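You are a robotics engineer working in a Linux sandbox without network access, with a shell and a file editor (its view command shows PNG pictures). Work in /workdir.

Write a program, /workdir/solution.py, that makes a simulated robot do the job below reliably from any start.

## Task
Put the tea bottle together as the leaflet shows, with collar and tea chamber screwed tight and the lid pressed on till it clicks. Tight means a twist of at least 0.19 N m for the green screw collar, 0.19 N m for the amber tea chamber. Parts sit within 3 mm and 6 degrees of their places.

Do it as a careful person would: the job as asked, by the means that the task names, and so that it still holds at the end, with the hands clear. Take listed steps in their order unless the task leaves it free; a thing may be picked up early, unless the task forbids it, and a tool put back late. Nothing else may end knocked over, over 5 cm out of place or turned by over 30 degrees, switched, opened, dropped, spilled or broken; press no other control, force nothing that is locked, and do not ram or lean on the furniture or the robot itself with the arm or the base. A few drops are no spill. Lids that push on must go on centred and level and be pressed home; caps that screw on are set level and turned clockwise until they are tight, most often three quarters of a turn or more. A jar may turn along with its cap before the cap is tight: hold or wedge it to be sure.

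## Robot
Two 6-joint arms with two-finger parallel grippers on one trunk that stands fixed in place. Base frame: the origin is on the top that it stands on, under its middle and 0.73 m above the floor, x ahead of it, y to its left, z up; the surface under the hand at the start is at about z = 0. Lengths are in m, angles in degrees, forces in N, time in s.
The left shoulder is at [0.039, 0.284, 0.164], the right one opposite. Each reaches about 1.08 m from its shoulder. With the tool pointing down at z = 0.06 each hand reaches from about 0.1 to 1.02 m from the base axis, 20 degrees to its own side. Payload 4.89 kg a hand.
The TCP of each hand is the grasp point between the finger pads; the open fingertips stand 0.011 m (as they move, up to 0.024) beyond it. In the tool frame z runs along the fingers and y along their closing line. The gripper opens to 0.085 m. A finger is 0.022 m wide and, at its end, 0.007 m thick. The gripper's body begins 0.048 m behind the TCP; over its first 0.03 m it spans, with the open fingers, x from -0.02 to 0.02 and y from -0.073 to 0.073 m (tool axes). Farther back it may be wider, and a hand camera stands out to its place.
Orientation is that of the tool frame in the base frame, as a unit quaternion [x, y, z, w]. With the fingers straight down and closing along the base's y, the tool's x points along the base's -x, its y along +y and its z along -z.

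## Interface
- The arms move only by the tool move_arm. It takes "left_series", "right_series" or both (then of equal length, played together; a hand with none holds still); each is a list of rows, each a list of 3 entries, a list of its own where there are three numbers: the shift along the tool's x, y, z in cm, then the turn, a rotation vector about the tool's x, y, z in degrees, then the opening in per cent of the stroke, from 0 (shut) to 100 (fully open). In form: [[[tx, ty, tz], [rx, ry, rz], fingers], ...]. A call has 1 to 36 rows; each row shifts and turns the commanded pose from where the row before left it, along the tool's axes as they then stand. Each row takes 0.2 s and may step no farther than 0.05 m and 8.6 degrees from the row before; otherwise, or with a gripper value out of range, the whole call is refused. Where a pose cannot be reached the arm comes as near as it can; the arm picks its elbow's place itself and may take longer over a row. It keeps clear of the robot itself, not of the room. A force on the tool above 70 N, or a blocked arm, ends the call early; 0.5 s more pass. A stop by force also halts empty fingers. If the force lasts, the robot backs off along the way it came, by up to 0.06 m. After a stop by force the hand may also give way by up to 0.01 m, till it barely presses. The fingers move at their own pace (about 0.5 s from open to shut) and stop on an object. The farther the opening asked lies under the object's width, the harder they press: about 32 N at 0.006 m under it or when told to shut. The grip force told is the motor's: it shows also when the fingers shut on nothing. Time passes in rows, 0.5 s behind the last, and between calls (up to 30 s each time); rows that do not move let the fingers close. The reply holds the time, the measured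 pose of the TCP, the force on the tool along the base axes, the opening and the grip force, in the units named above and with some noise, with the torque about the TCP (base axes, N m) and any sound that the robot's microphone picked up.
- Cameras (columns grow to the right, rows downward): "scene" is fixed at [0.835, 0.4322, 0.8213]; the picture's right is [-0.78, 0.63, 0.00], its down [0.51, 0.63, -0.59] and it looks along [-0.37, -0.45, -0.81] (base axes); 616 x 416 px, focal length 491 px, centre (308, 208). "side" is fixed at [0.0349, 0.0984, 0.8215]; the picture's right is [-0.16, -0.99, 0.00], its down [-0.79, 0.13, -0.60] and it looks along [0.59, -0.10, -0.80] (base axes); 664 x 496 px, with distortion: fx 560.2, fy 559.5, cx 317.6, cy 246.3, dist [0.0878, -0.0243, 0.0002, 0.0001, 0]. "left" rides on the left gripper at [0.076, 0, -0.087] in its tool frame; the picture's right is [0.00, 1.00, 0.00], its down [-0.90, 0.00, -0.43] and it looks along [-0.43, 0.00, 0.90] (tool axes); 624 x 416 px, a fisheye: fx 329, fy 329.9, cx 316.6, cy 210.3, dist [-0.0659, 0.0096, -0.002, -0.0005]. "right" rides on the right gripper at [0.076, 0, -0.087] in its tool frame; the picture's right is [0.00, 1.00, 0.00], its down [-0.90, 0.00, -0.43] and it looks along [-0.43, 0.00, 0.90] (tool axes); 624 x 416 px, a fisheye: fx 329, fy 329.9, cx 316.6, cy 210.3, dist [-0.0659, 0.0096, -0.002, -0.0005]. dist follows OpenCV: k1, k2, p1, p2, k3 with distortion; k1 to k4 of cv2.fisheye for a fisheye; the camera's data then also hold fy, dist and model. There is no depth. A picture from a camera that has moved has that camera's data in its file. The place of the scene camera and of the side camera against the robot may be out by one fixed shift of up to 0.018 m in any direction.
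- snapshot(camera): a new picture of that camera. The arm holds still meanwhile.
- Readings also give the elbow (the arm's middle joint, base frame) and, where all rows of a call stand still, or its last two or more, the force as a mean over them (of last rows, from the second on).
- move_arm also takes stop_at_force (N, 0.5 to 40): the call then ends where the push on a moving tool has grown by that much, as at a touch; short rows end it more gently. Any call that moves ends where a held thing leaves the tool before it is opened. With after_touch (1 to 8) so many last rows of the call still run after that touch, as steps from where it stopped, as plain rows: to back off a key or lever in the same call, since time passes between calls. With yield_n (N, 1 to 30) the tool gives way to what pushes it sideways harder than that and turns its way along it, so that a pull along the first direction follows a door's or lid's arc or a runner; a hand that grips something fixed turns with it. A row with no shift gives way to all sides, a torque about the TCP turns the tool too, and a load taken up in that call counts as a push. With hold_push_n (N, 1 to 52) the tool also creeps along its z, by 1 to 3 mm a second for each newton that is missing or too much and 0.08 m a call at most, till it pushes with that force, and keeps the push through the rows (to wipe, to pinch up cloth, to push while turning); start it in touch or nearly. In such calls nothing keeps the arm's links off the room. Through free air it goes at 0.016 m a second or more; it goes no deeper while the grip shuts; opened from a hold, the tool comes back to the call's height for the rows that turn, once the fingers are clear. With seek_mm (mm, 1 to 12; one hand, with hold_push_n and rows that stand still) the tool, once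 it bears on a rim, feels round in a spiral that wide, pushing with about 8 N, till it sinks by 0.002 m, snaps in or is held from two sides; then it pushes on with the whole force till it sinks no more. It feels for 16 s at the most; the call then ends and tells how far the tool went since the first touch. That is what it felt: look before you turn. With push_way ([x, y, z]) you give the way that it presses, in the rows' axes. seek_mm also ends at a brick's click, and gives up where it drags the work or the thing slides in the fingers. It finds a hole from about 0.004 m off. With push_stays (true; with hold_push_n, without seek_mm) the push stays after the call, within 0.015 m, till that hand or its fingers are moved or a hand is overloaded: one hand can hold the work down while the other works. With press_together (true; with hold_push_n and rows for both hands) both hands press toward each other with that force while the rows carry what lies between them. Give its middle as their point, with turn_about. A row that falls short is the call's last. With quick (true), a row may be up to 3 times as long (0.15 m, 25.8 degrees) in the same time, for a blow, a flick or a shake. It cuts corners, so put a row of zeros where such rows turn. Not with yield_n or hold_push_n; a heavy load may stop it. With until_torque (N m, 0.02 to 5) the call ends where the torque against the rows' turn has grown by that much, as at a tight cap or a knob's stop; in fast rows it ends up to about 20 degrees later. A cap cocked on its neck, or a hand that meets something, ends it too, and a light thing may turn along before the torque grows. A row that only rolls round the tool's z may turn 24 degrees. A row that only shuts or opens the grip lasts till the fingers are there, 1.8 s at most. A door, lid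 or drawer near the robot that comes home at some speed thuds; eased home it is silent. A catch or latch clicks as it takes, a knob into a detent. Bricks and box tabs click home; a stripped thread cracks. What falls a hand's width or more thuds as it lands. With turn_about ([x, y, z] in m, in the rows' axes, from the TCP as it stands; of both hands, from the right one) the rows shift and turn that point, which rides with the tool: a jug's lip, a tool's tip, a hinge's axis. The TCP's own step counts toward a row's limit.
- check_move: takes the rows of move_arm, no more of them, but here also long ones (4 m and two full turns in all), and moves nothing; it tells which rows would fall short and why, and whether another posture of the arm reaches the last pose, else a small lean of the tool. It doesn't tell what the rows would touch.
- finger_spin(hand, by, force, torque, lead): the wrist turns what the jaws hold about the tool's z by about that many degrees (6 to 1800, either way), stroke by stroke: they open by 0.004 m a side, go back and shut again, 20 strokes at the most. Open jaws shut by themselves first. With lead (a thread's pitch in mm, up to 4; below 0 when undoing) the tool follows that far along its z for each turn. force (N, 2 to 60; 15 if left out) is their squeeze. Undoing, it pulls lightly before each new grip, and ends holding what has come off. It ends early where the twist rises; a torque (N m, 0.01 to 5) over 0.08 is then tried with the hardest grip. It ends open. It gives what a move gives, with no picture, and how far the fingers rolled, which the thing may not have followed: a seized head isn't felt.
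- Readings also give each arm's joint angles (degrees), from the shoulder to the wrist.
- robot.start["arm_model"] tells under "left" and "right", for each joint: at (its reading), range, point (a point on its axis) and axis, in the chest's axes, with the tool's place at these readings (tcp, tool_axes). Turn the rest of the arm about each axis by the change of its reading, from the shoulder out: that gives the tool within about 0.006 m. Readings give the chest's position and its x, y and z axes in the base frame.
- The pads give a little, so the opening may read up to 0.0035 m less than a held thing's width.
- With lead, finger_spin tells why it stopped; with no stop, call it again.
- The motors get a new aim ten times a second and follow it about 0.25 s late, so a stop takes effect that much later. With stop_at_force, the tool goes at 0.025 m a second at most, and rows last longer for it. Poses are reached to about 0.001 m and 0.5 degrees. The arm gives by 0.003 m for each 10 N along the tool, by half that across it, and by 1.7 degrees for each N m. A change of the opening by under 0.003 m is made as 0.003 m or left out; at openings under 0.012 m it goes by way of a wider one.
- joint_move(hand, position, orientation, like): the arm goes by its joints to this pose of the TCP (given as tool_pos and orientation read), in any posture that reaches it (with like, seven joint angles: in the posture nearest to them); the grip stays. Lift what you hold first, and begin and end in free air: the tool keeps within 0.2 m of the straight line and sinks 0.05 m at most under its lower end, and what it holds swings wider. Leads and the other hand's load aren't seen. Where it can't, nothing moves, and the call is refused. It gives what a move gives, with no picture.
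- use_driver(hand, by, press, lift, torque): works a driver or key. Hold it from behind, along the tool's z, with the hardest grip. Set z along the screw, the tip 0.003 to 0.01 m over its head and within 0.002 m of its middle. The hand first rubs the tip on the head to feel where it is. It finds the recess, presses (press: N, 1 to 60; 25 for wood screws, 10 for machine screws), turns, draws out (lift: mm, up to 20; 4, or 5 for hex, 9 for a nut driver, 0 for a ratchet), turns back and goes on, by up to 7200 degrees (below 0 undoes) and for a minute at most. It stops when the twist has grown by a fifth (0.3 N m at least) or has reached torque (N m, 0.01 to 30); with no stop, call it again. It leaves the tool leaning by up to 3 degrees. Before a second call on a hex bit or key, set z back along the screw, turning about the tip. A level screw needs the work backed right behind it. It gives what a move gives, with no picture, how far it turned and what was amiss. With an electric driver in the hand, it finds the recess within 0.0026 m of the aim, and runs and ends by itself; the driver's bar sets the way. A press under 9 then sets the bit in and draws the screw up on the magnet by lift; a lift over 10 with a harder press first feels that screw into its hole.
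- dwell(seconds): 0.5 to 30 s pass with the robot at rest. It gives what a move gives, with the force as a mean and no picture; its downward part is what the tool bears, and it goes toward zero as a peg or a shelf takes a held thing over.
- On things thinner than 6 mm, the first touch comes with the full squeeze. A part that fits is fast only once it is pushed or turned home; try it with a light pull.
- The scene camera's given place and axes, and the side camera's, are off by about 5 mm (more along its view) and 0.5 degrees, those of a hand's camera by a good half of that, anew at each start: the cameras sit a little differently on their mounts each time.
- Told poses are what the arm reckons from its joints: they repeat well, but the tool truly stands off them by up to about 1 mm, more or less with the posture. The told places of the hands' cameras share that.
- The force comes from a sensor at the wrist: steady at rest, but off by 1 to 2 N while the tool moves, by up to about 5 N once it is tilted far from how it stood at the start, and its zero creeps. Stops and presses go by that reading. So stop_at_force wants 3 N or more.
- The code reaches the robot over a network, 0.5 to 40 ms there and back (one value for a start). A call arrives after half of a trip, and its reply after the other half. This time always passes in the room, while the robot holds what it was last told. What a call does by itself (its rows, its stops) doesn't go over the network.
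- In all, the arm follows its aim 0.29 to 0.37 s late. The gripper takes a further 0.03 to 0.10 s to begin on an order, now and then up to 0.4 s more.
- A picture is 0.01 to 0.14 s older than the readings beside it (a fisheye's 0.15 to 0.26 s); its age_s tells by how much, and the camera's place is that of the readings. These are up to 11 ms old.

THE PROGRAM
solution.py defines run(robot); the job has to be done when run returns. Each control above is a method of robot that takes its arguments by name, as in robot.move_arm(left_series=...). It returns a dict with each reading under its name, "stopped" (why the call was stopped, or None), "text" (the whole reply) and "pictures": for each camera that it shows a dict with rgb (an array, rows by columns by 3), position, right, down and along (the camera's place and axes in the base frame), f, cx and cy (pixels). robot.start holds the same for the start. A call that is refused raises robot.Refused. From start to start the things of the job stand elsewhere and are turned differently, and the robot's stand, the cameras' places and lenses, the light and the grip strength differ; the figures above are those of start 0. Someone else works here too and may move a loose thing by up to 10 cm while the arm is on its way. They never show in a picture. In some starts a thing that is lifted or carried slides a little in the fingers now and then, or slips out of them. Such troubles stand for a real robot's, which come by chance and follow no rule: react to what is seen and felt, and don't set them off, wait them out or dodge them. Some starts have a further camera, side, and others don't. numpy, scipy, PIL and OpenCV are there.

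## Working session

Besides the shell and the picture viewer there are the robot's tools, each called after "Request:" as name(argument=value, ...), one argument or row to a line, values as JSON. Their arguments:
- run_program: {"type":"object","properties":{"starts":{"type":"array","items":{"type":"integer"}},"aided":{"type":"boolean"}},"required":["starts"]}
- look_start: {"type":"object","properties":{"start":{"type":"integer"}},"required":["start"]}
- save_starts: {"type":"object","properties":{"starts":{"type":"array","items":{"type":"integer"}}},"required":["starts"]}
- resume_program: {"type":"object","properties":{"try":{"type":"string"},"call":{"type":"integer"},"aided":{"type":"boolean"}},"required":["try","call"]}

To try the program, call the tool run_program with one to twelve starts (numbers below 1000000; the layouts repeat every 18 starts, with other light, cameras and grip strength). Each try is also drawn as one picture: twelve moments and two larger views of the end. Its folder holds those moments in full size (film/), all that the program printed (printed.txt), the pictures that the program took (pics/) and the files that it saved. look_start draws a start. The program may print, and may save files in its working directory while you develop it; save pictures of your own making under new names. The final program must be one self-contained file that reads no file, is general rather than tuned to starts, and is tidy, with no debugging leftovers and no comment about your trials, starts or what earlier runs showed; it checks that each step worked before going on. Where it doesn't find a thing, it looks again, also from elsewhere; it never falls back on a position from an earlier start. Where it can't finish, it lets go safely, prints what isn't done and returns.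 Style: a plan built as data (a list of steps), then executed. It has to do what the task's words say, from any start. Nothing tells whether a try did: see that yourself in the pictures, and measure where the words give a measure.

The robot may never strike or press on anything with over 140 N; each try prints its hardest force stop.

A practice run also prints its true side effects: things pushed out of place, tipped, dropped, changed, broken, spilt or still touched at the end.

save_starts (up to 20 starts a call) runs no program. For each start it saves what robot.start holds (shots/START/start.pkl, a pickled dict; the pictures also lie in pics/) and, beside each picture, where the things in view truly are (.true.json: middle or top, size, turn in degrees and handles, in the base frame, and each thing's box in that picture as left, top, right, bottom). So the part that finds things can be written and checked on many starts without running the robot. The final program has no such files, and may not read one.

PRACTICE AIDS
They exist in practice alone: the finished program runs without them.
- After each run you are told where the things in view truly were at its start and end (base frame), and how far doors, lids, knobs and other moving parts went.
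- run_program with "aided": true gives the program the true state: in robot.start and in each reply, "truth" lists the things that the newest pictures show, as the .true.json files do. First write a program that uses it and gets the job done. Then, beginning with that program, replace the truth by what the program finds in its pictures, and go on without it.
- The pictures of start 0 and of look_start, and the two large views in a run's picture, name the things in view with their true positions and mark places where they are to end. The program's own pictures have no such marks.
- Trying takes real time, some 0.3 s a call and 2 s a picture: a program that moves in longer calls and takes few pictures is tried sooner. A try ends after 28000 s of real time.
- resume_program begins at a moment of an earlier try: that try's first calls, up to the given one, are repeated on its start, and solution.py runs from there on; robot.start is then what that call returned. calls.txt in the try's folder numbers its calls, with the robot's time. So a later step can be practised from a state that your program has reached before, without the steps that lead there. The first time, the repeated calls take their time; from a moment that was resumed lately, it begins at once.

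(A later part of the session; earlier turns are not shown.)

```bash
cd /workdir; c() { grep -v 'snap \|c85.0' | sed -E 's/hardest.*//; s/ +/ /g' | cut -c1-150; }; awk '/RESULT dropped disc \[0.157/{p=1} p{print}' runs/044_start502/log.txt | c | head -36; echo ....; grep -B12 -m1 "don't agree" runs/044_start502/log.txt | grep -v '^#'| c;  grep -B14 -m1 "don't agree" runs/044_start504/log.txt | grep -v '^#' | c
```

```text
RESULT dropped disc [0.157,-0.041,0.011] 115
PRINT lay the disc in the collar: test drop
-- let_go 
#597 t962 R n1 | 159.7 -105.5 329.9 h210 l12.5 F[1.1,-0.1,-0.2] T-0.02 c30.0 w29.7 g0.2 head pan,tilt: [2.4,60.8]
===== put disc
-- fetch disc
-- search disc
 > search disc [156. -40.9 11.9] tilt 113.9 sc 0.35 ERR [-1. 0.1 0.9] ttilt 115
-- stand_up disc
 > choose disc right h260 p0 room -14.0 at [158. -28. 34.]
-- take disc
#709 t1220 R n13 | 158.0 -28.4 327.0 h259 l0.5 F[1.2,0.1,1.2] T0.03 c52.0 w51.9 g0.0 head pan,tilt: [2.4,60.8]
#710 t1222 R n9 | 158.8 -26.6 71.0 h260 l2.5 F[-1.9,-8.4,30.2] T-0.04 c52.0 w51.9 g0.1 head pan,tilt: [2.4,60.8]
 ~ body [0.177,0.009,0.064] tilt 3 yaw -119.0
 ~ sleeve [0.177,0.008,0.039] tilt 3 yaw 174.0
 ~ basket [0.177,0.01,0.108] tilt 3 yaw -179.0
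 ~ ring [0.176,0.011,0.13] tilt 177 yaw -98.0
 ~ collar [0.176,0.013,0.135] tilt 3 yaw -105.0
#711 t1224 R n3 | 158.5 -27.4 70.8 h260 l2.7 F[-1.0,-6.8,28.4] T-0.01 c52.0 w51.9 g0.3 head pan,tilt: [2.4,60.8]
#712 t1225 R n3 | 158.4 -28.2 70.2 h260 l2.6 F[-0.9,-6.5,27.6] T0.04 c52.0 w51.9 g0.4 head pan,tilt: [2.4,60.8]
 ~ collar [0.176,0.011,0.134] tilt 2 yaw -105.0
#713 t1226 R n8 saf=4.0| 158.5 -28.4 70.2 h260 l3.6 F[0.5,-1.3,2.9] T0.01 c52.0 w51.9 g0.1 head pan,tilt: [2.4,60.8] r2: TOUCH
 ~ body [0.177,0.008,0.063] tilt 1 yaw -118.0
 ~ sleeve [0.177,0.007,0.038] tilt 1 yaw 174.0
 ~ basket [0.177,0.008,0.107] tilt 1 yaw -179.0
 ~ ring [0.176,0.009,0.13] tilt 179 yaw -97.0
PRINT lay the disc in the collar: the fingers met something on their way down to the disc
-- let_go 
#714 t1227 R n1 | 158.1 -27.6 110.2 h260 l3.0 F[0.3,-0.1,0.2] T-0.03 c52.0 w51.9 g0.0 head pan,tilt: [2.4,60.8]
 ~ basket [0.178,0.006,0.107] tilt 0 yaw -179.0
 ~ ring [0.177,0.005,0.129] tilt 180 yaw -97.0
 ~ collar [0.177,0.007,0.134] tilt 0 yaw -105.0
-- inspect disc
 > spot_bottle 2.4 [176.9 6.6 62.5] tilt 0.0 sc 0.56 ERR [-0.1 -0.4 -0.5] ttilt 0
 > inspect disc [175.3 5. 166.6] tilt 13.9 sc 0.37 ERR [ 18.3 46. 155.6] ttilt 115 | 2.2 10.7
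===== put disc
....
 > spot_bottle 4.0 [170.8 9.4 62.5] tilt 0.0 sc 0.32 ERR [-0.2 -1.6 -0.5] ttilt 0
PRINT calibrate the left camera: the left camera's views of the body don't agree
 > spot_bottle 3.8 [484.5 -29.8 62.5] tilt 0.0 sc 0.47 ERR [-3.5 -2.8 -0.5] ttilt 0
PRINT calibrate the right camera: the right camera's views of the body don't agree
```

```bash
cd /workdir; c() { grep -v 'snap \|c85.0' | sed -E 's/hardest.*//; s/ +/ /g' | cut -c1-170; }; awk '/RESULT dropped lid \[0.276/{p=1} p{print} /search lid .* tilt 88.7/{exit}' runs/044_start503/log.txt | c | tail -n +8 | head -75
```

```text
 > search lid [276.9 16.2 8.4] tilt 0.7 sc 0.58 ERR [0.9 2.2 0.4] ttilt 0
 > choose lid left h225 p10 room 1.8 at [279. 19. 26.]
#1215 t1900 L n7 | 279.3 18.5 250.9 h225 l10.1 F[-0.7,0.4,-0.2] T0.01 c66.0 w66.0 g0.0 
#1216 t1902 L n5 | 279.8 18.9 146.6 h225 l10.1 F[-0.7,0.7,0.1] T0.05 c66.0 w66.0 g0.1 
#1219 t1904 L n5 | 279.2 19.0 61.6 h225 l10.1 F[-0.9,0.8,0.1] T0.01 c66.0 w66.0 g0.1 
 > spot lid [276.9 16.3 8. ] tilt 0.0 sc 0.53 ERR [ 0.9 2.3 -0. ] ttilt 0
-- take lid
#1222 t1906 L n1 | 279.6 18.6 40.6 h225 l10.1 F[-1.0,0.6,-0.1] T0.01 c66.0 w66.0 g0.3 
#1223 t1908 L n4 saf=4.0| 279.5 18.8 25.0 h225 l10.1 F[-0.7,0.8,0.1] T0.05 c66.0 w66.0 g0.0 
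#1224 t1909 L n3 | 279.4 18.9 25.0 h225 l10.1 F[-0.7,0.6,0.2] T0.04 c46.0 w54.1 g30.3 
-- line_up 
#1225 t1912 L n8 | 278.9 18.9 250.0 h225 l10.1 F[-0.6,0.9,-0.7] T-0.02 c46.0 w53.7 g28.0 
 ~ lid [0.275,0.014,0.231] tilt 0 yaw 107.0
#1226 t1912 L n1 | 256.1 24.0 249.7 h225 l10.0 F[-0.3,0.6,-0.6] T0.01 c46.0 w53.7 g28.7 
 ~ lid [0.252,0.019,0.231] tilt 0 yaw 107.0
#1227 t1914 L n4 | 254.9 24.2 250.2 h225 l18.0 F[-0.8,0.9,-0.6] T0.04 c46.0 w45.9 g0.1 heard: thud r4: the held thing left the tool
 ~ lid [0.227,0.021,0.027] tilt 90 yaw 65.0
PRINT set the lid on the chamber: a part slipped out of the fingers
-- let_go 
#1228 t1915 L n1 | 255.2 24.0 290.2 h225 l18.0 F[-0.8,1.0,-1.1] T0.03 c46.0 w45.9 g0.0 
 ~ lid [0.228,0.023,0.027] tilt 90 yaw -107.0
-- inspect lid
 > spot_bottle 0.4 [195.7 38. 62.5] tilt 0.0 sc 0.45 ERR [ 1.7 1. -0.5] ttilt 0
PRINT set the lid on the chamber: the lid isn't on the bottle
-- let_go 
===== put lid
-- fetch lid
-- search lid
 > search lid [229.7 24.5 29.6] tilt 91.6 sc 0.45 ERR [1.7 1.5 2.6] ttilt 90
-- stand_up lid
 > choose lid left h-20 p10 room -24.4 at [226. 26. 43.]
-- take lid
#1260 t1989 L n36 | 225.7 25.6 250.8 h358 l9.7 F[-0.4,0.0,1.1] T-0.03 c68.0 w68.0 g0.0 
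#1261 t1990 L n3 | 225.6 26.2 250.6 h340 l9.9 F[-0.2,-0.1,1.3] T-0.01 c68.0 w68.0 g0.1 
#1262 t1992 L n7 | 229.4 22.2 156.1 h341 l10.3 F[-0.5,1.2,6.3] T-0.05 c68.0 w68.0 g0.0 stops so far: 1,the 
 ~ basket [0.196,0.036,0.107] tilt 1 yaw -119.0
 ~ ring [0.196,0.035,0.129] tilt 1 yaw -104.0
 ~ disc [0.197,0.035,0.156] tilt 2 yaw -52.0
 ~ collar [0.196,0.035,0.134] tilt 1 yaw 107.0
 ~ chamber [0.197,0.035,0.172] tilt 1 yaw 99.0
PRINT set the lid on the chamber: the left hand was stopped on its way
-- let_go 
#1263 t1994 L n4 | 229.0 22.7 198.1 h341 l10.2 F[-0.1,0.3,0.9] T-0.06 c68.0 w68.0 g0.1 stops so far: 1,the 
 ~ disc [0.195,0.037,0.156] tilt 2 yaw -51.0
 ~ collar [0.194,0.037,0.134] tilt 0 yaw 107.0
 ~ chamber [0.194,0.037,0.171] tilt 0 yaw 99.0
 ~ lid [0.229,0.027,0.027] tilt 90 yaw -107.0
-- inspect lid
 > spot_bottle 0.2 [195.8 38.2 62.5] tilt 0.0 sc 0.46 ERR [ 1.8 1.2 -0.5] ttilt 0
PRINT set the lid on the chamber: the lid isn't on the bottle
-- let_go 
===== put lid
-- fetch lid
-- search lid
 > search lid [229.7 29.3 23.3] tilt 88.7 sc 0.54 ERR [ 0.7 2.3 -3.7] ttilt 90
```

```bash
cd /workdir; c() { grep -v 'snap \|c85.0' | sed -E 's/hardest.*//; s/head pan.*\]//; s/ +/ /g' | cut -c1-130; }; grep -B42 -m1 "collar doesn't go" runs/044_start501/log.txt | c | grep 'measure\|saf\|~ collar' | tail -9; echo; grep -B60 -m1 "disc doesn't go" runs/044_start505/log.txt | c | grep 'measure\|saf\|~ disc'| tail -9; echo; grep -B18 -m1 "ring doesn't show" runs/044_start502/log.txt | c; echo;  grep -B14 -m1 "ring doesn't show" runs/044_start503/log.txt | c
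```

```text
 ~ collar [0.51,-0.033,0.174] tilt 0 yaw 43.0
 ~ collar [0.563,-0.004,0.173] tilt 0 yaw 43.0
 > measure_load collar [561.6 -4.9 179.5] tilt 0.1 sc 0.43 ERR [-1.4 0.1 5.5] ttilt 0
 > measure_load collar [562.3 -5.4 179.3] tilt 0.5 sc 0.45 ERR [-1.7 -0.4 5.3] ttilt 0
 ~ collar [0.512,-0.033,0.174] tilt 1 yaw 43.0
 ~ collar [0.511,-0.033,0.159] tilt 1 yaw 43.0
#530 t970 R n15 saf=4.0| 513.0 -32.3 152.6 h208 l3.3 F[1.0,1.3,0.0] T0.02 c43.0 w50.5 g34.1 r7: TOUCH
 ~ collar [0.511,-0.033,0.142] tilt 0 yaw 43.0
 ~ collar [0.511,-0.033,0.153] tilt 0 yaw 43.0

 ~ disc [0.551,-0.082,0.176] tilt 14 yaw 85.0
 ~ disc [0.607,-0.059,0.176] tilt 14 yaw 85.0
 > measure_load disc [600.7 -61.1 189.8] tilt 0.4 sc 0.44 ERR [-6.3 -1.1 13.8] ttilt 14
 > measure_load disc [601. -60. 189.9] tilt 0.1 sc 0.43 ERR [-7. -1. 13.9] ttilt 14
 ~ disc [0.552,-0.082,0.176] tilt 14 yaw 85.0
 ~ disc [0.557,-0.08,0.161] tilt 9 yaw 84.0
#626 t978 R n14 saf=4.0| 546.6 -83.1 192.4 h202 l2.2 F[0.0,-0.5,-0.7] T0.02 c0.0 w11.6 g34.9 r3: TOUCH
 ~ disc [0.555,-0.08,0.159] tilt 1 yaw 84.0
 ~ disc [0.555,-0.08,0.169] tilt 2 yaw 84.0

 > search ring [147. 83.4 1.8] tilt 1.1 sc 0.62 ERR [ 1. -1.6 -0.2] ttilt 180
 > choose ring left h240 p10 room 3.2 at [149. 87. 25.]
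#227 t342 L n4 | 150.1 86.8 134.4 h240 l9.7 F[0.0,0.6,-0.3] T0.03 c55.0 w54.9 g0.1 
#230 t345 L n5 | 148.2 87.5 48.5 h240 l10.4 F[0.6,0.8,-0.5] T0.03 c55.0 w54.9 g0.1 
 > spot ring [147.5 84.7 1.7] tilt 0.0 sc 0.49 ERR [ 1.5 -0.3 -0.3] ttilt 180
-- take ring
#233 t348 L n1 | 150.0 88.2 35.3 h240 l9.6 F[0.1,0.7,-0.5] T0.02 c4.0 w3.3 g0.2 
#234 t349 L n3 saf=3.0| 149.9 88.7 25.7 h240 l9.4 F[0.7,0.5,-0.2] T0.02 c4.0 w3.3 g0.1 r3: TOUCH
#235 t350 L n1 | 149.9 88.6 25.7 h240 l9.6 F[0.3,0.2,-0.7] T0.02 c4.0 w3.3 g0.0 
#236 t352 L n3 | 149.9 88.5 26.8 h240 l9.6 F[0.5,0.4,-0.6] T0.02 c16.5 w15.9 g0.0 
 ~ ring [0.149,0.087,0.002] tilt 180 yaw 75.0
-- line_up 
#237 t354 L n6 | 150.2 88.7 184.3 h240 l9.9 F[0.0,0.8,-1.2] T0.02 c16.5 w15.9 g0.1 
#238 t358 L n18 | 208.1 -44.0 185.0 h124 l9.7 F[-0.8,0.6,0.0] T0.00 c16.5 w15.9 g0.1 
#239 t359 L n1 | 207.1 -43.9 184.9 h123 l9.6 F[-0.6,0.3,0.1] T-0.01 c16.5 w15.9 g0.0 
PRINT lay the ring on the basket: the ring doesn't show in the fingers

-- take ring
#556 t831 L n1 | 133.7 165.0 66.4 h1 l30.1 F[-2.1,1.2,-1.2] T0.15 c48.0 w47.9 g0.1 
#557 t834 L n7 saf=4.0| 134.1 164.7 34.5 h1 l30.2 F[-1.9,1.4,-1.7] T0.18 c48.0 w47.9 g0.1 
-- coax_ring 
#558 t835 L n3 | 134.1 164.7 34.5 h1 l30.2 F[-1.8,1.7,-1.6] T0.19 c42.6 w43.2 g0.0 
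#561 t838 L n3 | 134.1 164.7 34.5 h1 l30.2 F[-1.8,1.5,-1.6] T0.18 c48.0 w47.9 g0.1 
#562 t840 L n3 | 134.1 164.6 34.5 h1 l30.2 F[-1.7,1.3,-1.4] T0.17 c42.3 w42.2 g0.4 
#565 t843 L n5 | 133.7 164.7 42.8 h1 l30.2 F[-1.8,1.5,-2.7] T0.16 c42.3 w42.2 g0.1 
-- line_up 
#568 t846 L n6 | 133.2 165.6 180.8 h1 l30.0 F[-1.9,1.7,-2.1] T0.16 c42.3 w42.2 g0.0 
#569 t851 L n20 | 228.1 -11.5 181.0 h128 l9.8 F[0.1,0.4,0.5] T-0.04 c42.3 w42.2 g0.1 
#570 t852 L n1 | 228.1 -11.5 181.2 h128 l9.9 F[-0.1,0.3,0.5] T-0.04 c42.3 w42.2 g0.1 
PRINT lay the ring on the basket: the ring doesn't show in the fingers
```

```bash
cd /workdir; ls; cat fin.sh; cat b.sh; wc -l src/*.py good_043.py; diff -rq src src_ctx8b
```

```text
__pycache__
b.sh
dev
e.sh
fin.sh
good_043.py
lg.sh
pics
rr.sh
rs.py
runs
shots
sm.sh
solution.py
src
src_ctx5
src_ctx7a
src_ctx8a
src_ctx8b
start0
summ.py
v
cd /workdir; cat src/a_head.py src/b_see.py src/c_hand.py src/d_job.py > solution.py; python3 -c "import solution"; wc -l solution.py
#!/bin/bash
cd /workdir/src; cat "$@" z_hook.py > ../solution.py; python3 -m py_compile ../solution.py
    38 src/a_head.py
   370 src/b_see.py
   282 src/b_see_old.py
   166 src/c_hand.py
   966 src/d_job.py
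   110 src/x1.py
    38 src/x10.py
    22 src/x11.py
    29 src/x2.py
    34 src/x3.py
    32 src/x4.py
    38 src/x5.py
    49 src/x6.py
    23 src/x7.py
    23 src/x8.py
    19 src/x9.py
   121 src/z_hook.py
  1540 good_043.py
  3900 total
Files src/x9.py and src_ctx8b/x9.py differ
```

```bash
cd /workdir; cat src/a_head.py src/c_hand.py
```

```text
from contextlib import suppress
from dataclasses import dataclass, field, replace
from functools import cache
from itertools import cycle, product

import cv2
import numpy as np
from scipy.spatial import ConvexHull
from scipy.spatial.transform import Rotation

STROKE = 0.085
UP = np.array([0.0, 0.0, 1.0])
LEVEL, ANYWAY = np.eye(3)[:2], np.eye(3)
REACHES = np.array([12, 8, 5, 3, 2, 1.5, 1.5])      # pixels searched for an edge in the rounds of a fit


class Trouble(Exception):
    """A step went wrong in a way that another attempt may put right."""


def wrap(degrees):
    return (degrees + 180.0) % 360.0 - 180.0


def unit(degrees):
    return np.array([np.cos(np.radians(degrees)), np.sin(np.radians(degrees))])


def tool_axes(heading, pitch=0.0, bank=0.0):
    """Fingers down and the camera standing out toward a heading; pitch swings the camera up, bank the +y finger."""
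    x = np.append(unit(heading), 0.0)
    swing = Rotation.from_euler("YX", [pitch, -bank], degrees=True).as_matrix()
    return np.column_stack([x, np.cross(-UP, x), -UP]) @ swing


def tip_length(opening):
    """How far the fingertips stand beyond the TCP at an opening."""
    return np.sqrt(0.0571 ** 2 - (opening / 2 - 0.005) ** 2) - 0.0321


# ---------------------------------------------------------------- moving

@cache
def hand_points(opening):
    """Points over the fingers, their links, the gripper's body, its camera and the wrist, in the tool's frame."""
    tip, half = tip_length(opening), opening / 2
    boxes = (((-0.011, 0.011), (half, half + 0.008), (tip - 0.02, tip)),
             ((-0.014, 0.014), (half, half + 0.022), (-0.02, tip - 0.028)),
             ((-0.02, 0.02), (0.0, 0.073), (-0.078, -0.02)),
             ((-0.06, 0.098), (0.0, 0.035), (-0.125, -0.077)),
             ((-0.04, 0.04), (0.0, 0.04), (-0.28, -0.125)))
    grids = [np.meshgrid(*(np.linspace(low, high, 2 + int((high - low) / spacing)) for low, high in box))
             for box, spacing in zip(boxes, (0.006, 0.01, 0.014, 0.02, 0.02))]
    points = np.vstack([np.stack(grid, -1).reshape(-1, 3) for grid in grids])
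    return np.vstack([points, points * [1, -1, 1]])


class Hand:
    """One arm with its gripper and camera."""

    def __init__(self, robot, side):
        self.robot, self.side = robot, side
        self.sign = 1 if side == "left" else -1
        model = robot.start["arm_model"][side]
        self.base = np.array(model["point"][0][:2]) + robot.start["chest position"][:2]
        self.wrist_offset = abs(np.subtract(model["tcp"], model["point"][0]) @ model["axis"][1])
        self.roll_sign = np.sign(model["axis"][-1][2])
        self.opening = STROKE
        self.mount = np.zeros(6)
        self.read(robot.start)

    def read(self, reply):
        def get(name):
            return reply[f"{self.side}_{name}"]

        self.pos = np.array(get("tool_pos"))
        self.rot = Rotation.from_quat(get("orientation")).as_matrix()
        self.force, self.twist = np.array(get("contact_force")), get("torque")[2]
        self.width, self.squeeze = get("grip_width"), get("grasp_force")
        self.stopped, self.text = reply["stopped"], reply["text"]
        self.dropped = "left the tool" in (self.stopped or "")
        x, y, z = self.rot.T
        if abs(y[2]) < 0.5:
            heading, self.pitch, self.bank = np.degrees([np.arctan2(y[0], -y[1]), np.arctan2(x[2], -z[2]), np.arcsin(y[2])])
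        else:
            heading, self.pitch, self.bank = np.degrees([np.arctan2(x[1], x[0]), np.arcsin(x[2]), np.arctan2(y[2], -z[2])])
        rough = self.neutral(self.pos) + self.roll_sign * get("joint angles")[-1]
        self.heading = rough + wrap(heading - rough)

    def neutral(self, place):
        """The heading that has the wrist's roll in the middle of its range at a place."""
        dx, dy = place[:2] - self.base
        aside = np.arcsin(min(1.0, self.wrist_offset / np.hypot(dx, dy)))
        return 180.0 + np.degrees(np.arctan2(dy, dx) + self.sign * aside)

    def wrist_height(self, place, heading, pitch):
        """How high the wrist's first joint is; it sinks as the fingers point away from the arm."""
        fingers = tool_axes(heading, pitch)[:, 2]
        outward = -fingers[:2] @ unit(self.neutral(place))
        return place[2] - 0.242 * fingers[2] - 0.1 * outward / np.hypot(outward, fingers[2])

    def row(self, shift=(0, 0, 0), turn=(0, 0, 0)):
        return [[100.0 * v for v in shift], [float(v) for v in turn], float(100.0 * self.opening / STROKE)]

    def play(self, rows, **options):
        for first in range(0, len(rows), 36):
            self.read(self.robot.move_arm(**{f"{self.side}_series": rows[first:first + 36]}, **options))
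            if self.dropped:
                raise Trouble("a part slipped out of the fingers")
            if "out of reach" in self.text:
                raise Trouble(f"the {self.side} hand doesn't reach")
            if self.stopped:
                break

    def rows_through(self, stations):
        """One row to each station in turn; a station is a place and the tool's angles."""
        rows, pos, rot = [], self.pos, self.rot
        for place, *angles in stations:
            following = tool_axes(*angles)
            rows.append(self.row(rot.T @ (place - pos), Rotation.from_matrix(rot.T @ following).as_rotvec(degrees=True)))
            pos, rot = place, following
        return rows

    def move(self, place, heading=None, pitch=None, bank=0.0, pace=0.04):
        """A straight, eased move."""
        begin = np.array([*self.pos, self.heading, self.pitch, self.bank])
        end = np.array([*place, self.heading if heading is None else heading, self.pitch if pitch is None else pitch, bank])
        count = max(np.linalg.norm((end - begin)[:3]) / pace, np.linalg.norm((end - begin)[3:]) / 7.5)
        weights = [0.4] + [1.0] * int(np.ceil(count)) + [0.4] if count > 1 else [1.0]
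        stations = begin + np.outer(np.cumsum(weights) / sum(weights), end - begin)
        self.play(self.rows_through([(station[:3], *station[3:]) for station in stations]))
        if self.stopped:
            raise Trouble(f"the {self.side} hand was stopped on its way")

    def shift(self, step, pace=0.04):
        self.move(self.pos + step, pace=pace)

    def rise(self, height, pace=0.04):
        self.move([*self.pos[:2], height], pace=pace)

    def feel(self, step, force, creep=0.0):
        """Go slowly by a step and creep over its last stretch, stopping at a touch; tells whether it touched."""
        length, rows = max(np.linalg.norm(step), 1e-6), []
        for stretch, pace in ((length - creep, 0.005), (min(length, creep), 0.001)):
            count = int(np.ceil(stretch / pace))
            rows += [self.row(self.rot.T @ step * stretch / length / count) for _ in range(count)]
        self.play(rows, stop_at_force=force)
        return bool(self.stopped)

    def sink(self, height, force, creep=0.0):
        return self.feel(UP * (height - self.pos[2]), force, creep)

    def settle(self, xy, tolerance=0.0003):
        """Bring the TCP exactly over a place. The joints stick on tiny moves, so each try takes a run-up."""
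        for _ in range(6):
            miss = np.append(xy - self.pos[:2], 0.0)
            if np.linalg.norm(miss) < tolerance:
                return
            run_up = np.append(0.002 * unit(self.neutral(self.pos) + 90), 0.004)
            self.play([self.row(self.rot.T @ run_up), self.row(), self.row(self.rot.T @ (0.7 * miss - run_up))])

    def reaches(self, stations):
        """Whether the hand can go through each (place, heading, pitch) in turn."""
        place, heading, pitch = stations[0]
        begin, end = np.array([*self.pos, self.heading, self.pitch]), np.array([*place, heading, pitch])
        between = [(station[:3], *station[3:]) for station in np.linspace(begin, end, 5)[1:-1]]
        rows = self.rows_through(between + list(stations))
        return "short" not in self.robot.check_move(**{f"{self.side}_series": rows})["text"]

    def grip(self, opening):
        self.opening = float(np.clip(opening, 0.0, STROKE))
        self.play([self.row()] * 3)

    def holds(self, width):
        return self.squeeze > 5.0 and abs(self.width - width) < 0.003

    def mean_squeeze(self):
        readings = [self.squeeze]
        for _ in range(2):
            self.read(self.robot.dwell(seconds=0.5))
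            readings.append(self.squeeze)
        return np.mean(readings)

    def carried(self, pose):
        """A pose in the tool's frame."""
        return Pose((pose.middle - self.pos) @ self.rot, pose.axis @ self.rot)

    def seen_at(self, held):
        """A carried pose in the base frame."""
        return Pose(self.pos + self.rot @ held.middle, self.rot @ held.axis)

    def roll(self, degrees, step=20.0, **options):
        """Turn about the tool's z; more than zero is clockwise from above."""
        count = max(1, int(np.ceil(abs(degrees) / step)))
        self.play([self.row(turn=(0, 0, degrees / count))] * count, **options)

    def push(self, newtons, rows=8, **options):
        self.play([self.row()] * rows, hold_push_n=newtons, **options)

    def look(self):
        """A picture, taken once the arm has come to rest."""
        self.read(self.robot.dwell(seconds=0.5))
        picture = self.robot.snapshot(camera=self.side)["pictures"][self.side]
        return View(picture, self.pos, self.rot, self.width, self.mount)
```

```bash
cd /workdir; sed -n 1,480p src/d_job.py
```

```text
# ---------------------------------------------------------------- the job

@dataclass(frozen=True)
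class Grip:
    """How a standing part is taken."""
    tips: float             # height of the fingertips over the part's foot
    clear: float            # opening on the way in and out
    asked: float            # opening asked for the hold
    width: float            # opening that the part leaves
    aside: float = 0.0      # distance from the part's axis, along the closing line


GRIPS = {
    SLEEVE: Grip(0.041, 0.018, 0.0, 0.005, 0.026),      # soft, so it is pinched by its wall
    BASKET: Grip(0.054, 0.050, 0.026, 0.0335),
    RING: Grip(-0.0058, 0.048, 0.0426, 0.0413),         # on its post: from outside, barely touching
    COLLAR: Grip(0.010, 0.064, 0.043, 0.051),
    DISC: Grip(0.017, 0.030, 0.0, 0.0116),
    CHAMBER: Grip(0.031, 0.064, 0.044, 0.052),
    LID: Grip(0.005, 0.066, 0.046, 0.054),
}
FLAT_RING = Grip(0.0003, 0.004, 0.0165, 0.0165)         # off its post: spread from inside
TURNING = {                                             # how a toppled part is taken: tips is where the pads' middle goes
    SLEEVE: Grip(0.027, 0.072, 0.030, 0.030),
    BASKET: Grip(0.031, 0.050, 0.026, 0.0336),
    COLLAR: Grip(0.015, 0.066, 0.043, 0.051),
    DISC: Grip(0.001, 0.052, 0.030, 0.0374),
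    CHAMBER: Grip(0.028, 0.066, 0.044, 0.052),
    LID: Grip(0.006, 0.068, 0.046, 0.054),
}
RECEIVERS = {RING: BASKET, DISC: COLLAR, CHAMBER: COLLAR, LID: CHAMBER}
PROUD = {RING: 0.009, COLLAR: 0.008, CHAMBER: 0.008, LID: 0.0015}   # how far over its seat a part rests at first
FLOORS = (0.0, 0.007)                                   # the table and a tray
RIM = 0.015                                             # the top of a tray's rim
POST = 0.0196                                           # the shoulder of the ring's post
HIGH = 0.33                                             # over everything on the table
SURE = 0.36                                             # the rating from which a part counts as seen
TABLE = np.array([0.36, 0.0])                           # the middle of the table
TRAYS = ((SLEEVE, BASKET, RING), (DISC, COLLAR, CHAMBER))   # the parts at three corners of each tray
TRAY_PITCH, TRAY_SIZE = np.array([0.076, 0.1]), np.array([0.156, 0.196])
LOOKOUTS = (((0.29, 0.14), (0.41, 0.14)), ((0.2, 0.22), (0.52, 0.22)), ((0.35, 0.03), (0.38, 0.28)))


@dataclass
class Grasp:
    """A pose of a hand at a part."""
    grip: Grip
    place: np.ndarray
    heading: float
    pitch: float
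    cost: float = 0.0
    room: float = 0.0

    def points(self):
        return self.place + hand_points(self.grip.clear) @ tool_axes(self.heading, self.pitch).T


@dataclass
class Load:
    """A part in the fingers, with its pose in the tool's frame."""
    part: Part
    grip: Grip
    pose: Pose

    @property
    def upright(self):
        """The pitch at which the hand holds it upright."""
        return np.degrees(np.arctan2(self.pose.axis[0], -self.pose.axis[2]))


def level(part, floors=FLOORS):
    return [(floor + part.height / 2, UP) for floor in floors]


def toppled(part):
    """The ways in which a part may rest after a fall: (height of its middle, axis)."""
    if part is RING:
        return level(part, (*FLOORS, POST)) + [(POST, leaning(30, heading)) for heading in range(0, 360, 30)]
    tilts = (0, 30) if part in (SLEEVE, DISC) else (0, 180) if part is BASKET else (0, 30, 150, 180)
    axes = [leaning(tilt, heading) for tilt in tilts for heading in range(0, 360, 60 if tilt % 180 else 360)]
    axes += [leaning(part.lying, heading) for heading in range(0, 180 if part is SLEEVE else 360, 15)]
    return [(np.mean(FLOORS) + part.depth(axis), axis) for axis in axes]


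def releases(part, upright):
    """(pitch, cost) of the ways to let go of a part that the hand holds upright at some pitch, so that it comes to rest."""
    righting = np.degrees(np.arctan2(part.tubes[0][1] / 1000, part.height / 2)) / 2
    tilts = [(share * righting, 0.01 * abs(share)) for share in (0.0, 0.5, -0.5, 1.0, -1.0)]
    pitches = [(wrap(upright + tilt), cost) for tilt, cost in tilts + [(part.lying, 0.1), (-part.lying, 0.1)]]
    return [(pitch, cost + steepness(pitch)) for pitch, cost in pitches if -55 <= pitch <= 65]


def steepness(pitch):
    return 4e-6 * (pitch - 8) ** 2


def agreed(views, part, rests, centre, reach):
    """The poses of a standing part that show in one view and are borne out by the others, each on its own."""
    found = []
    for view in views:
        for candidate in candidates([view], part, rests, centre, reach, 7):
            pose = match([view], part, candidate, coloured=True)
            if pose.score > 0.2:
                matches = [(other, match([other], part, pose, coloured=True)) for other in views]
                second = sorted(seen.score for _, seen in matches)[-2]
                ratings = [other.rating(part, seen) for other, seen in matches if other.trace(part, pose)[3] > 0.6]
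                if second > 0.25:
                    found.append(Pose(pose.middle, pose.axis, (second + sum(ratings) / max(len(ratings), 2)) / 2))
    return found


def apart(pose, others):
    """The distance from a pose to the nearest of some others."""
    return min((np.linalg.norm(pose.xy - other.xy) for other in others if other is not pose), default=np.inf)


def leaders(poses, each):
    """The poses from the best down, with only so many at each place."""
    kept = []
    for pose in sorted(poses, key=lambda pose: -pose.score):
        if sum(np.linalg.norm(pose.xy - other.xy) < 0.015 for other in kept) < each:
            kept.append(pose)
    return kept


def sightings(views, part, rests, centre, reach, others):
    """The poses at which a part, resting in any way beside or on the others, shows in several views at once."""
    def possible(pose):
        bottom = pose.middle[2] - part.depth(pose.axis)
        return -0.004 < bottom < 0.025 and apart(pose, others) > 0.025

    def refined(pose):
        shares = np.array([view.trace(part, pose)[3] for view in views])
        witnesses = [view for view, share in zip(views, shares) if share >= min(0.7, np.sort(shares)[-2])]
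        return match(witnesses, part, pose, ANYWAY, pose.frame().T[:2], 8, coloured=True)

    def polished(pose):
        across, along, axis = pose.frame().T
        variants = [(0.01 * step * axis, sign * axis) for step in (-1, 0, 1) for sign in (1, -1)]
        variants += [(0.0, sign * (0.9 * axis + 0.436 * way)) for way in (across, along, -across, -along) for sign in (1, -1)]
        return best(filter(possible, [pose] + [refined(Pose(pose.middle + shift, axis)) for shift, axis in variants]))

    rough = leaders(filter(possible, candidates(views, part, rests, centre, reach, 1000)), 4)[:40]
    found = leaders(filter(possible, map(refined, rough)), 1)[:3]
    return leaders(map(polished, found), 1)


class Job:
    def __init__(self, robot):
        self.robot = robot
        self.hands = [Hand(robot, "left"), Hand(robot, "right")]
        self.hand = self.hands[0]       # the one at work
        self.homes = {}                 # where each part was found at first
        self.trays = []                 # the middle of each tray and the directions of its sides
        self.spots = []                 # places in the trays where a part can be set down
        self.poses = {}                 # where the body and each part not yet fitted were last seen
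        self.lost = set()               # parts that have left the fingers and haven't been seen since
        self.placed = set()             # parts seen to sit well on the bottle
        self.driven = set()             # parts felt to be tight or heard to click
        self.fitted = [BODY]
        self.bottle = BODY
        self.load = None                # what the hand at work carries
        self.tried = []                 # the grasps tried on the part that is next
        self.flaws = []                 # what was left undone without holding up the rest

    @property
    def axis(self):
        return self.poses[BODY].xy

    def standing_bottle(self):
        return self.bottle, standing(self.bottle, self.axis, 0.0)

    def is_on_bottle(self, part):
        return np.linalg.norm(self.poses[part].xy - self.axis) < 0.025

    # ------------------------------------------------------------ getting about

    def park(self, hand):
        place = np.array([0.47, 0.29 * hand.sign, HIGH + 0.02])
        if np.linalg.norm(hand.pos - place) > 0.02:
            hand.rise(max(HIGH, hand.pos[2]))
            hand.move(place, hand.neutral(place), 0.0)

    def nearest_hand(self, xy):
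        return min(self.hands, key=lambda hand: np.linalg.norm(hand.base - xy))

    def use(self, hand):
        """Make room for a hand."""
        for other in self.hands:
            if other is not hand:
                self.park(other)
        self.hand = hand
        return hand

    def travel(self, place, heading, pitch=0.0, hang=0.025):
        """Go to a place over the top of the bottle; hang is how far the hand or its load reaches below the TCP."""
        hand = self.hand
        if np.linalg.norm(hand.pos[:2] - place[:2]) > 0.015 or abs(hand.heading - heading) > 10:
            height = max(self.bottle.height + hang + 0.025, min(hand.pos[2], HIGH), place[2])
            if height > hand.pos[2] + 0.003:
                hand.rise(height)
            hand.move([*place[:2], height], heading, pitch)
        hand.move(place, heading, pitch)

    def room(self, grasp, part):
        """The least gap between the hand at a part and the things round it."""
        points = grasp.points()
        things = [(other, pose) for other, pose in self.poses.items() if other not in (part, BODY)]
        if part is not RING:
            things.append((STAND, standing(STAND, self.homes[RING].xy, 0.0)))
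        if not self.is_on_bottle(part):
            things.append(self.standing_bottle())
        gaps = [0.015, points[hand_points(grasp.grip.clear)[:, 2] < -0.03, 2].min() - RIM]
        gaps += [clearance(thing, pose, points) for thing, pose in things if np.linalg.norm(pose.xy - grasp.place[:2]) < 0.3]
        for centre, sides in self.trays:
            outside = (abs((points[:, :2] - centre) @ sides.T) - TRAY_SIZE / 2).max(1)
            gaps.append(np.maximum(abs(outside) - 0.003, points[:, 2] - RIM).min())
        return min(gaps)

    def beyond(self, points):
        """How far points lie outside the area of the parts; the leaflet stands somewhere out there."""
        sides = ConvexHull([pose.xy for pose in self.homes.values()]).equations
        return (points[..., :2] @ sides[:, :2].T + sides[:, 2]).max(-1)

    def overhang(self, grasp):
        points = grasp.points()
        return max(0.0, (self.beyond(points) - 0.06 - 0.4 * points[:, 2]).max())

    # ------------------------------------------------------------ finding

    def survey(self, parts):
        """Find all the parts from high up. They are laid out together, so a find far from the rest counts less."""
        views = []
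        for lookouts in LOOKOUTS:
            views += self.overlook(lookouts)
            seen = [(part, pose) for part in parts
                    for pose in agreed(views, part, level(part, self.floors(part)[-1:]), TABLE, 0.4)]
            found = self.poses = {}
            while seen:
                part, pose = max(seen, key=lambda find: find[1].score - np.clip(apart(find[1], found.values()), 0.09, 0.21))
                found[part] = pose
                seen = [(other, there) for other, there in seen if other is not part and apart(there, [pose]) > 0.04]
            together = all(apart(pose, found.values()) < 0.19 for pose in found.values())
            if len(found) == len(parts) and (together or lookouts is LOOKOUTS[-1]):
                return self.note_places()
        raise Trouble("not found: " + ", ".join(part.name for part in parts if part not in self.poses))

    def note_places(self):
        """Note how the parts are laid out; that also tells where their trays are."""
        self.homes, self.trays = dict(self.poses), []
        self.spots = [home.xy for part, home in self.homes.items() if part not in (BODY, RING)]
        for parts in TRAYS:
            first, corner, last = (self.homes[part].xy for part in parts)
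            sides = np.array([first - corner, last - corner]) / TRAY_PITCH[:, None]
            if np.allclose(sides @ sides.T, np.eye(2), atol=0.15):
                self.trays.append(((first + last) / 2, sides / np.linalg.norm(sides, axis=1, keepdims=True)))
                self.spots.append(first + last - corner)

    def overlook(self, lookouts):
        views = []
        for hand in self.hands:
            hand.opening = STROKE
            hand.rise(max(HIGH, hand.pos[2]))
        for hand in self.hands:
            self.use(hand)
            for x, y in lookouts:
                hand.move([x, y * hand.sign, HIGH], 180.0 - 90.0 * hand.sign, 0.0)
                views.append(hand.look())
        return views

    @staticmethod
    def floors(part):
        return {BODY: FLOORS[:1], RING: (*FLOORS, POST)}.get(part, FLOORS)

    def search(self, part, shapes=()):
        """Find a part that isn't where it was: round that place first, then all over the table."""
        forms = [(shape, level(shape, FLOORS[:1])) for shape in shapes] or [(part, toppled(part))]

        def likeliest(views, centre, reach):
            others = self.account_for(views, part)
            poses = [pose for shape, rests in forms for pose in sightings(views, shape, rests, centre, reach, others)]
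            for pose in poses:      # out there, the leaflet's drawings look much like the parts
                pose.score -= 1.5 * np.clip(self.beyond(pose.xy) - 0.07, 0.0, 0.1)
            return leaders(poses, 1)

        found, enough = [], 0.33 if part in (BODY, BASKET, DISC) else 0.42
        for lookouts in (None, *LOOKOUTS):
            centre, reach = (TABLE, 0.45) if lookouts else (self.poses[part].xy, 0.16)
            for hint in likeliest(self.overlook(lookouts) if lookouts else self.circle(centre, 0.25), centre, reach)[:3]:
                if hint.score > max(0.15, 0.9 * best(found).score):
                    found += likeliest(self.circle(hint.xy, 0.15), hint.xy, 0.05)
            pose = best(found)
            if pose.score > enough:
                if part in (SLEEVE, RING) and pose.tilt > 90:       # these are the same either way up
                    pose.axis = -pose.axis
                self.poses[part] = standing(BODY, pose.xy, 0.0) if part is BODY else pose
                self.lost.discard(part)
                return
            enough -= 0.012
        raise Trouble(f"the {part.name} is nowhere to be seen")

    def account_for(self, views, sought):
        """Set aside what some views show of the other parts; gives the poses of those that are there."""
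        there = []
        for view in views:
            view.screens = [] if sought is BODY else [self.standing_bottle()]
        for part, pose in self.poses.items():
            witnesses = [view for view in views if view.trace(part, pose)[3] > 0.6]
            if witnesses and part not in (sought, BODY, *self.lost):
                seen = match(witnesses, part, pose, widest=8)
                if seen.score > 0.28:
                    there.append(seen)
                    for view in views:
                        view.blank(part, match([view], part, seen, widest=2))
        return there

    def circle(self, centre, height):
        """Views of a place from three sides, from a height or as much higher as the things round it ask."""
        turns = np.array([-120.0, 0.0, 120.0])
        hand = self.use(self.nearest_hand(centre))
        hand.opening = STROKE
        for share in (0.0, 0.15, 0.3, 0.5, 0.75):
            xy = centre + max(share, 1 - 0.3 / np.linalg.norm(TABLE - centre)) * (TABLE - centre)
            near = BODY in self.lost or np.linalg.norm(xy - self.axis) < 0.12
            place = np.append(xy, max(height, near * (self.bottle.height + 0.05), min(HIGH, 0.1 + 2.5 * self.beyond(xy))))
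            if hand.reaches([(place, heading, 0.0) for heading in hand.neutral(xy) + turns]):
                break
        views = []
        for heading in hand.neutral(xy) + turns:
            (hand.move if views else self.travel)(place, heading, 0.0)
            views.append(hand.look())
        return views

    def spot(self, views, part, guess):
        """A loose part's pose in the last of some views, or None; its score tells how well the others bear it out."""
        for view in views:
            view.screens = [self.standing_bottle()]
        close = views[-1:]
        for reach in (0.0, 0.12):
            poses = [match(close, part, pose, ANYWAY)
                     for pose in candidates(close, part, [(guess.middle[2], guess.axis)], guess.xy, reach, 4)]
            pose = best(match(close, part, pose, ANYWAY, pose.frame().T[:2], coloured=reach > 0) for pose in poses)
            if pose.score > (0.5 if part is RING else SURE):
                break
        else:
            return None
        sight = pose.middle - close[0].eye
        places = [pose.middle + sight * (height - pose.middle[2]) / sight[2] for height, _ in level(part, self.floors(part))]
        flat = best(match(views, part, Pose(place)) for place in places)
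        free = best(match(views, part, Pose(place, pose.axis), ANYWAY, pose.frame().T[:2]) for place in [pose.middle, *places])
        both = flat if free.tilt < 12 and flat.score > 0.85 * free.score else free
        both.score = min(view.rating(part, both) for view in views)
        return both if both.score > 0.27 else replace(pose, score=0.0)

    def spot_bottle(self, views, shapes):
        """Put the bottle's place right from some views; tells how far it was out, or None if it doesn't show."""
        guess = self.axis
        for reach in (0.0, 0.12):
            pose = best(match(views, shape, pose) for shape in shapes for pose in [standing(shape, guess, 0.0)]
                        + candidates(views[:1], shape, level(shape, FLOORS[:1]), guess, reach, 3))
            if pose.score > 0.28:
                self.poses[BODY] = Pose(np.append(pose.xy, BODY.height / 2), score=pose.score)
                return np.linalg.norm(pose.xy - guess)
        return None

    def face_bottle(self, shapes, turns):
        """Close views from some sides of the bottle, which has one of some shapes."""
        hand = self.hand
        hand.opening = STROKE
        for _ in range(4):
            views = []
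            for heading in hand.neutral(self.axis) + np.array(turns):
                place = [*(self.axis + 0.02 * unit(heading)), max(shape.height for shape in shapes) + 0.045]
                (hand.move if views else self.travel)(place, heading, 0.0)
                views.append(hand.look())
            error = self.spot_bottle(views, shapes)
            if error is None:
                self.search(BODY, shapes)
            elif error < 0.008:
                return views
        raise Trouble("the bottle doesn't show clearly")

    def calibrate(self, side):
        """Learn how a hand's camera sits on its mount, by looking at the body from several sides."""
        hand = self.use(self.hands[side == "right"])
        self.face_bottle([BODY], [-120.0])
        views = []
        for turn, back, height in ((-120, 0.0, 0.17), (0, 0.06, 0.19), (120, 0.0, 0.17), (60, -0.03, 0.28)):
            heading = hand.neutral(self.axis) + turn
            hand.move([*(self.axis - back * unit(heading)), height], heading)
            views.append(hand.look())

        def body_places():
            return np.array([best(match([view], BODY, pose) for pose in candidates(
                [view], BODY, level(BODY, FLOORS[:1]), self.axis, 0.0, 1)).xy for view in views])

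        # a camera that sits off its told place shows the body off by a step that turns with the tool
        terms = np.vstack([np.hstack([np.eye(2), view.tool_rot[:2, :2]]) for view in views])
        place, step = np.linalg.lstsq(terms, body_places().ravel())[0].reshape(2, 2)
        mount = hand.mount - np.append(views[0].axes.T @ views[0].tool_rot[:, :2] @ step, np.zeros(3))
        for view in views:
            view.remount(mount)
        poses = {part: Pose(pose.middle.copy()) for part, pose in self.poses.items()} | {BODY: standing(BODY, place, 0.0)}
        shown = [(view, part) for view in views for part, pose in poses.items()
                 if part is BODY or view.trace(part, pose)[3] > 0.8 and match([view], part, pose).score > SURE]
        mount = calibrate(shown, poses, mount)
        if np.linalg.norm(body_places() - poses[BODY].xy, axis=1).max() > 0.001:
            raise Trouble(f"the {side} camera's views of the body don't agree")
        hand.mount = mount
        self.poses.update(poses)

    # ------------------------------------------------------------ taking

    def grip_for(self, part):
        pose = self.poses[part]
        return FLAT_RING if part is RING and pose.middle[2] < POST - 0.004 and pose.tilt < 10 else GRIPS[part]

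    def grasp_at(self, part, heading, pitch, cost=0.0):
        """The grasp of a part that stands or only leans."""
        pose, grip = self.poses[part], self.grip_for(part)
        axes = tool_axes(heading, pitch)
        tips = pose.middle + pose.axis * (grip.tips - part.height / 2) + axes[:, 1] * grip.aside
        return Grasp(grip, tips - axes[:, 2] * tip_length(grip.width), heading, pitch, cost)

    def choose(self, part, grasps, hands=None):
        """Of some grasps, the one that has room, costs least and is within reach; its hand is then at work."""
        if not grasps:
            raise Trouble(f"there is no way to take the {part.name}")
        for grasp in grasps:
            grasp.room = self.room(grasp, part)
            grasp.cost += 10 * max(0.003 - grasp.room, 0.0) - grasp.room + 20 * self.overhang(grasp) ** 2
            for tried in self.tried:
                grasp.cost += 0.004 * (abs(wrap(2 * (grasp.heading - tried.heading))) < 50)
                grasp.cost += 0.008 * (abs(wrap(grasp.heading - tried.heading)) < 25 and abs(grasp.pitch - tried.pitch) < 5)
        for hand in hands or sorted(self.hands, key=lambda hand: np.linalg.norm(hand.base - grasps[0].place[:2])):
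            self.use(hand)
            turns = [wrap(grasp.heading - hand.neutral(grasp.place)) for grasp in grasps]
            ranked = sorted(((turn, grasp) for turn, grasp in zip(turns, grasps)
                             if abs(turn) < 165 and hand.wrist_height(grasp.place, grasp.heading, grasp.pitch) > 0.125),
                            key=lambda entry: entry[1].cost + 2e-5 * abs(entry[0]))
            for turn, grasp in ranked[:80]:
                heading = hand.neutral(grasp.place) + turn
                if hand.reaches([(grasp.place + height * UP, heading, grasp.pitch) for height in (0.15, 0.05, 0.0)]):
                    return replace(grasp, heading=heading)
        raise Trouble(f"the {part.name} is out of reach")

    def choose_grasp(self, part):
        pose = self.poses[part]
        if pose.tilt > 3:
            ways = [(pose.lean + 90.0 * (1 + side), side * share * min(pose.tilt, 30.0), 0.01 * (1 - share))
                    for side, share in product((-1, 1), (1.0, 0.5))]
        else:
            pitches = (0.0, 14.0, 24.0) if part is DISC else (0.0, 10.0)
            ways = [(heading, pitch, 1e-4 * pitch) for heading in range(0, 360, 15) for pitch in pitches]
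        return self.choose(part, [self.grasp_at(part, *way) for way in ways])

    def fetch(self, part):
        """Come down over a part until two looks agree on where it is, and take it by its top."""
        for _ in range(10):
            if self.load:
                return
            if part in self.lost:
                self.search(part)
            pose = self.poses[part]
            if self.is_on_bottle(part):
                return self.take(part, self.choose_grasp(part))
            grasp = self.choose_grasp(part) if pose.tilt < {RING: 91, DISC: 60}.get(part, 25) else None
            if grasp is None or grasp.room < 0.0 and part not in (RING, DISC):
                self.stand_up(part)
                continue
            self.hand.opening, views = max(0.055, grasp.grip.clear), []
            self.tried.append(grasp)
            for over in (0.13, 0.045):
                self.travel([*grasp.place[:2], pose.middle[2] + part.depth(-pose.axis) + over], grasp.heading, grasp.pitch)
                views.append(self.hand.look())
            self.tried.pop()
            seen = self.spot(views, part, pose)
            if seen is None:
```

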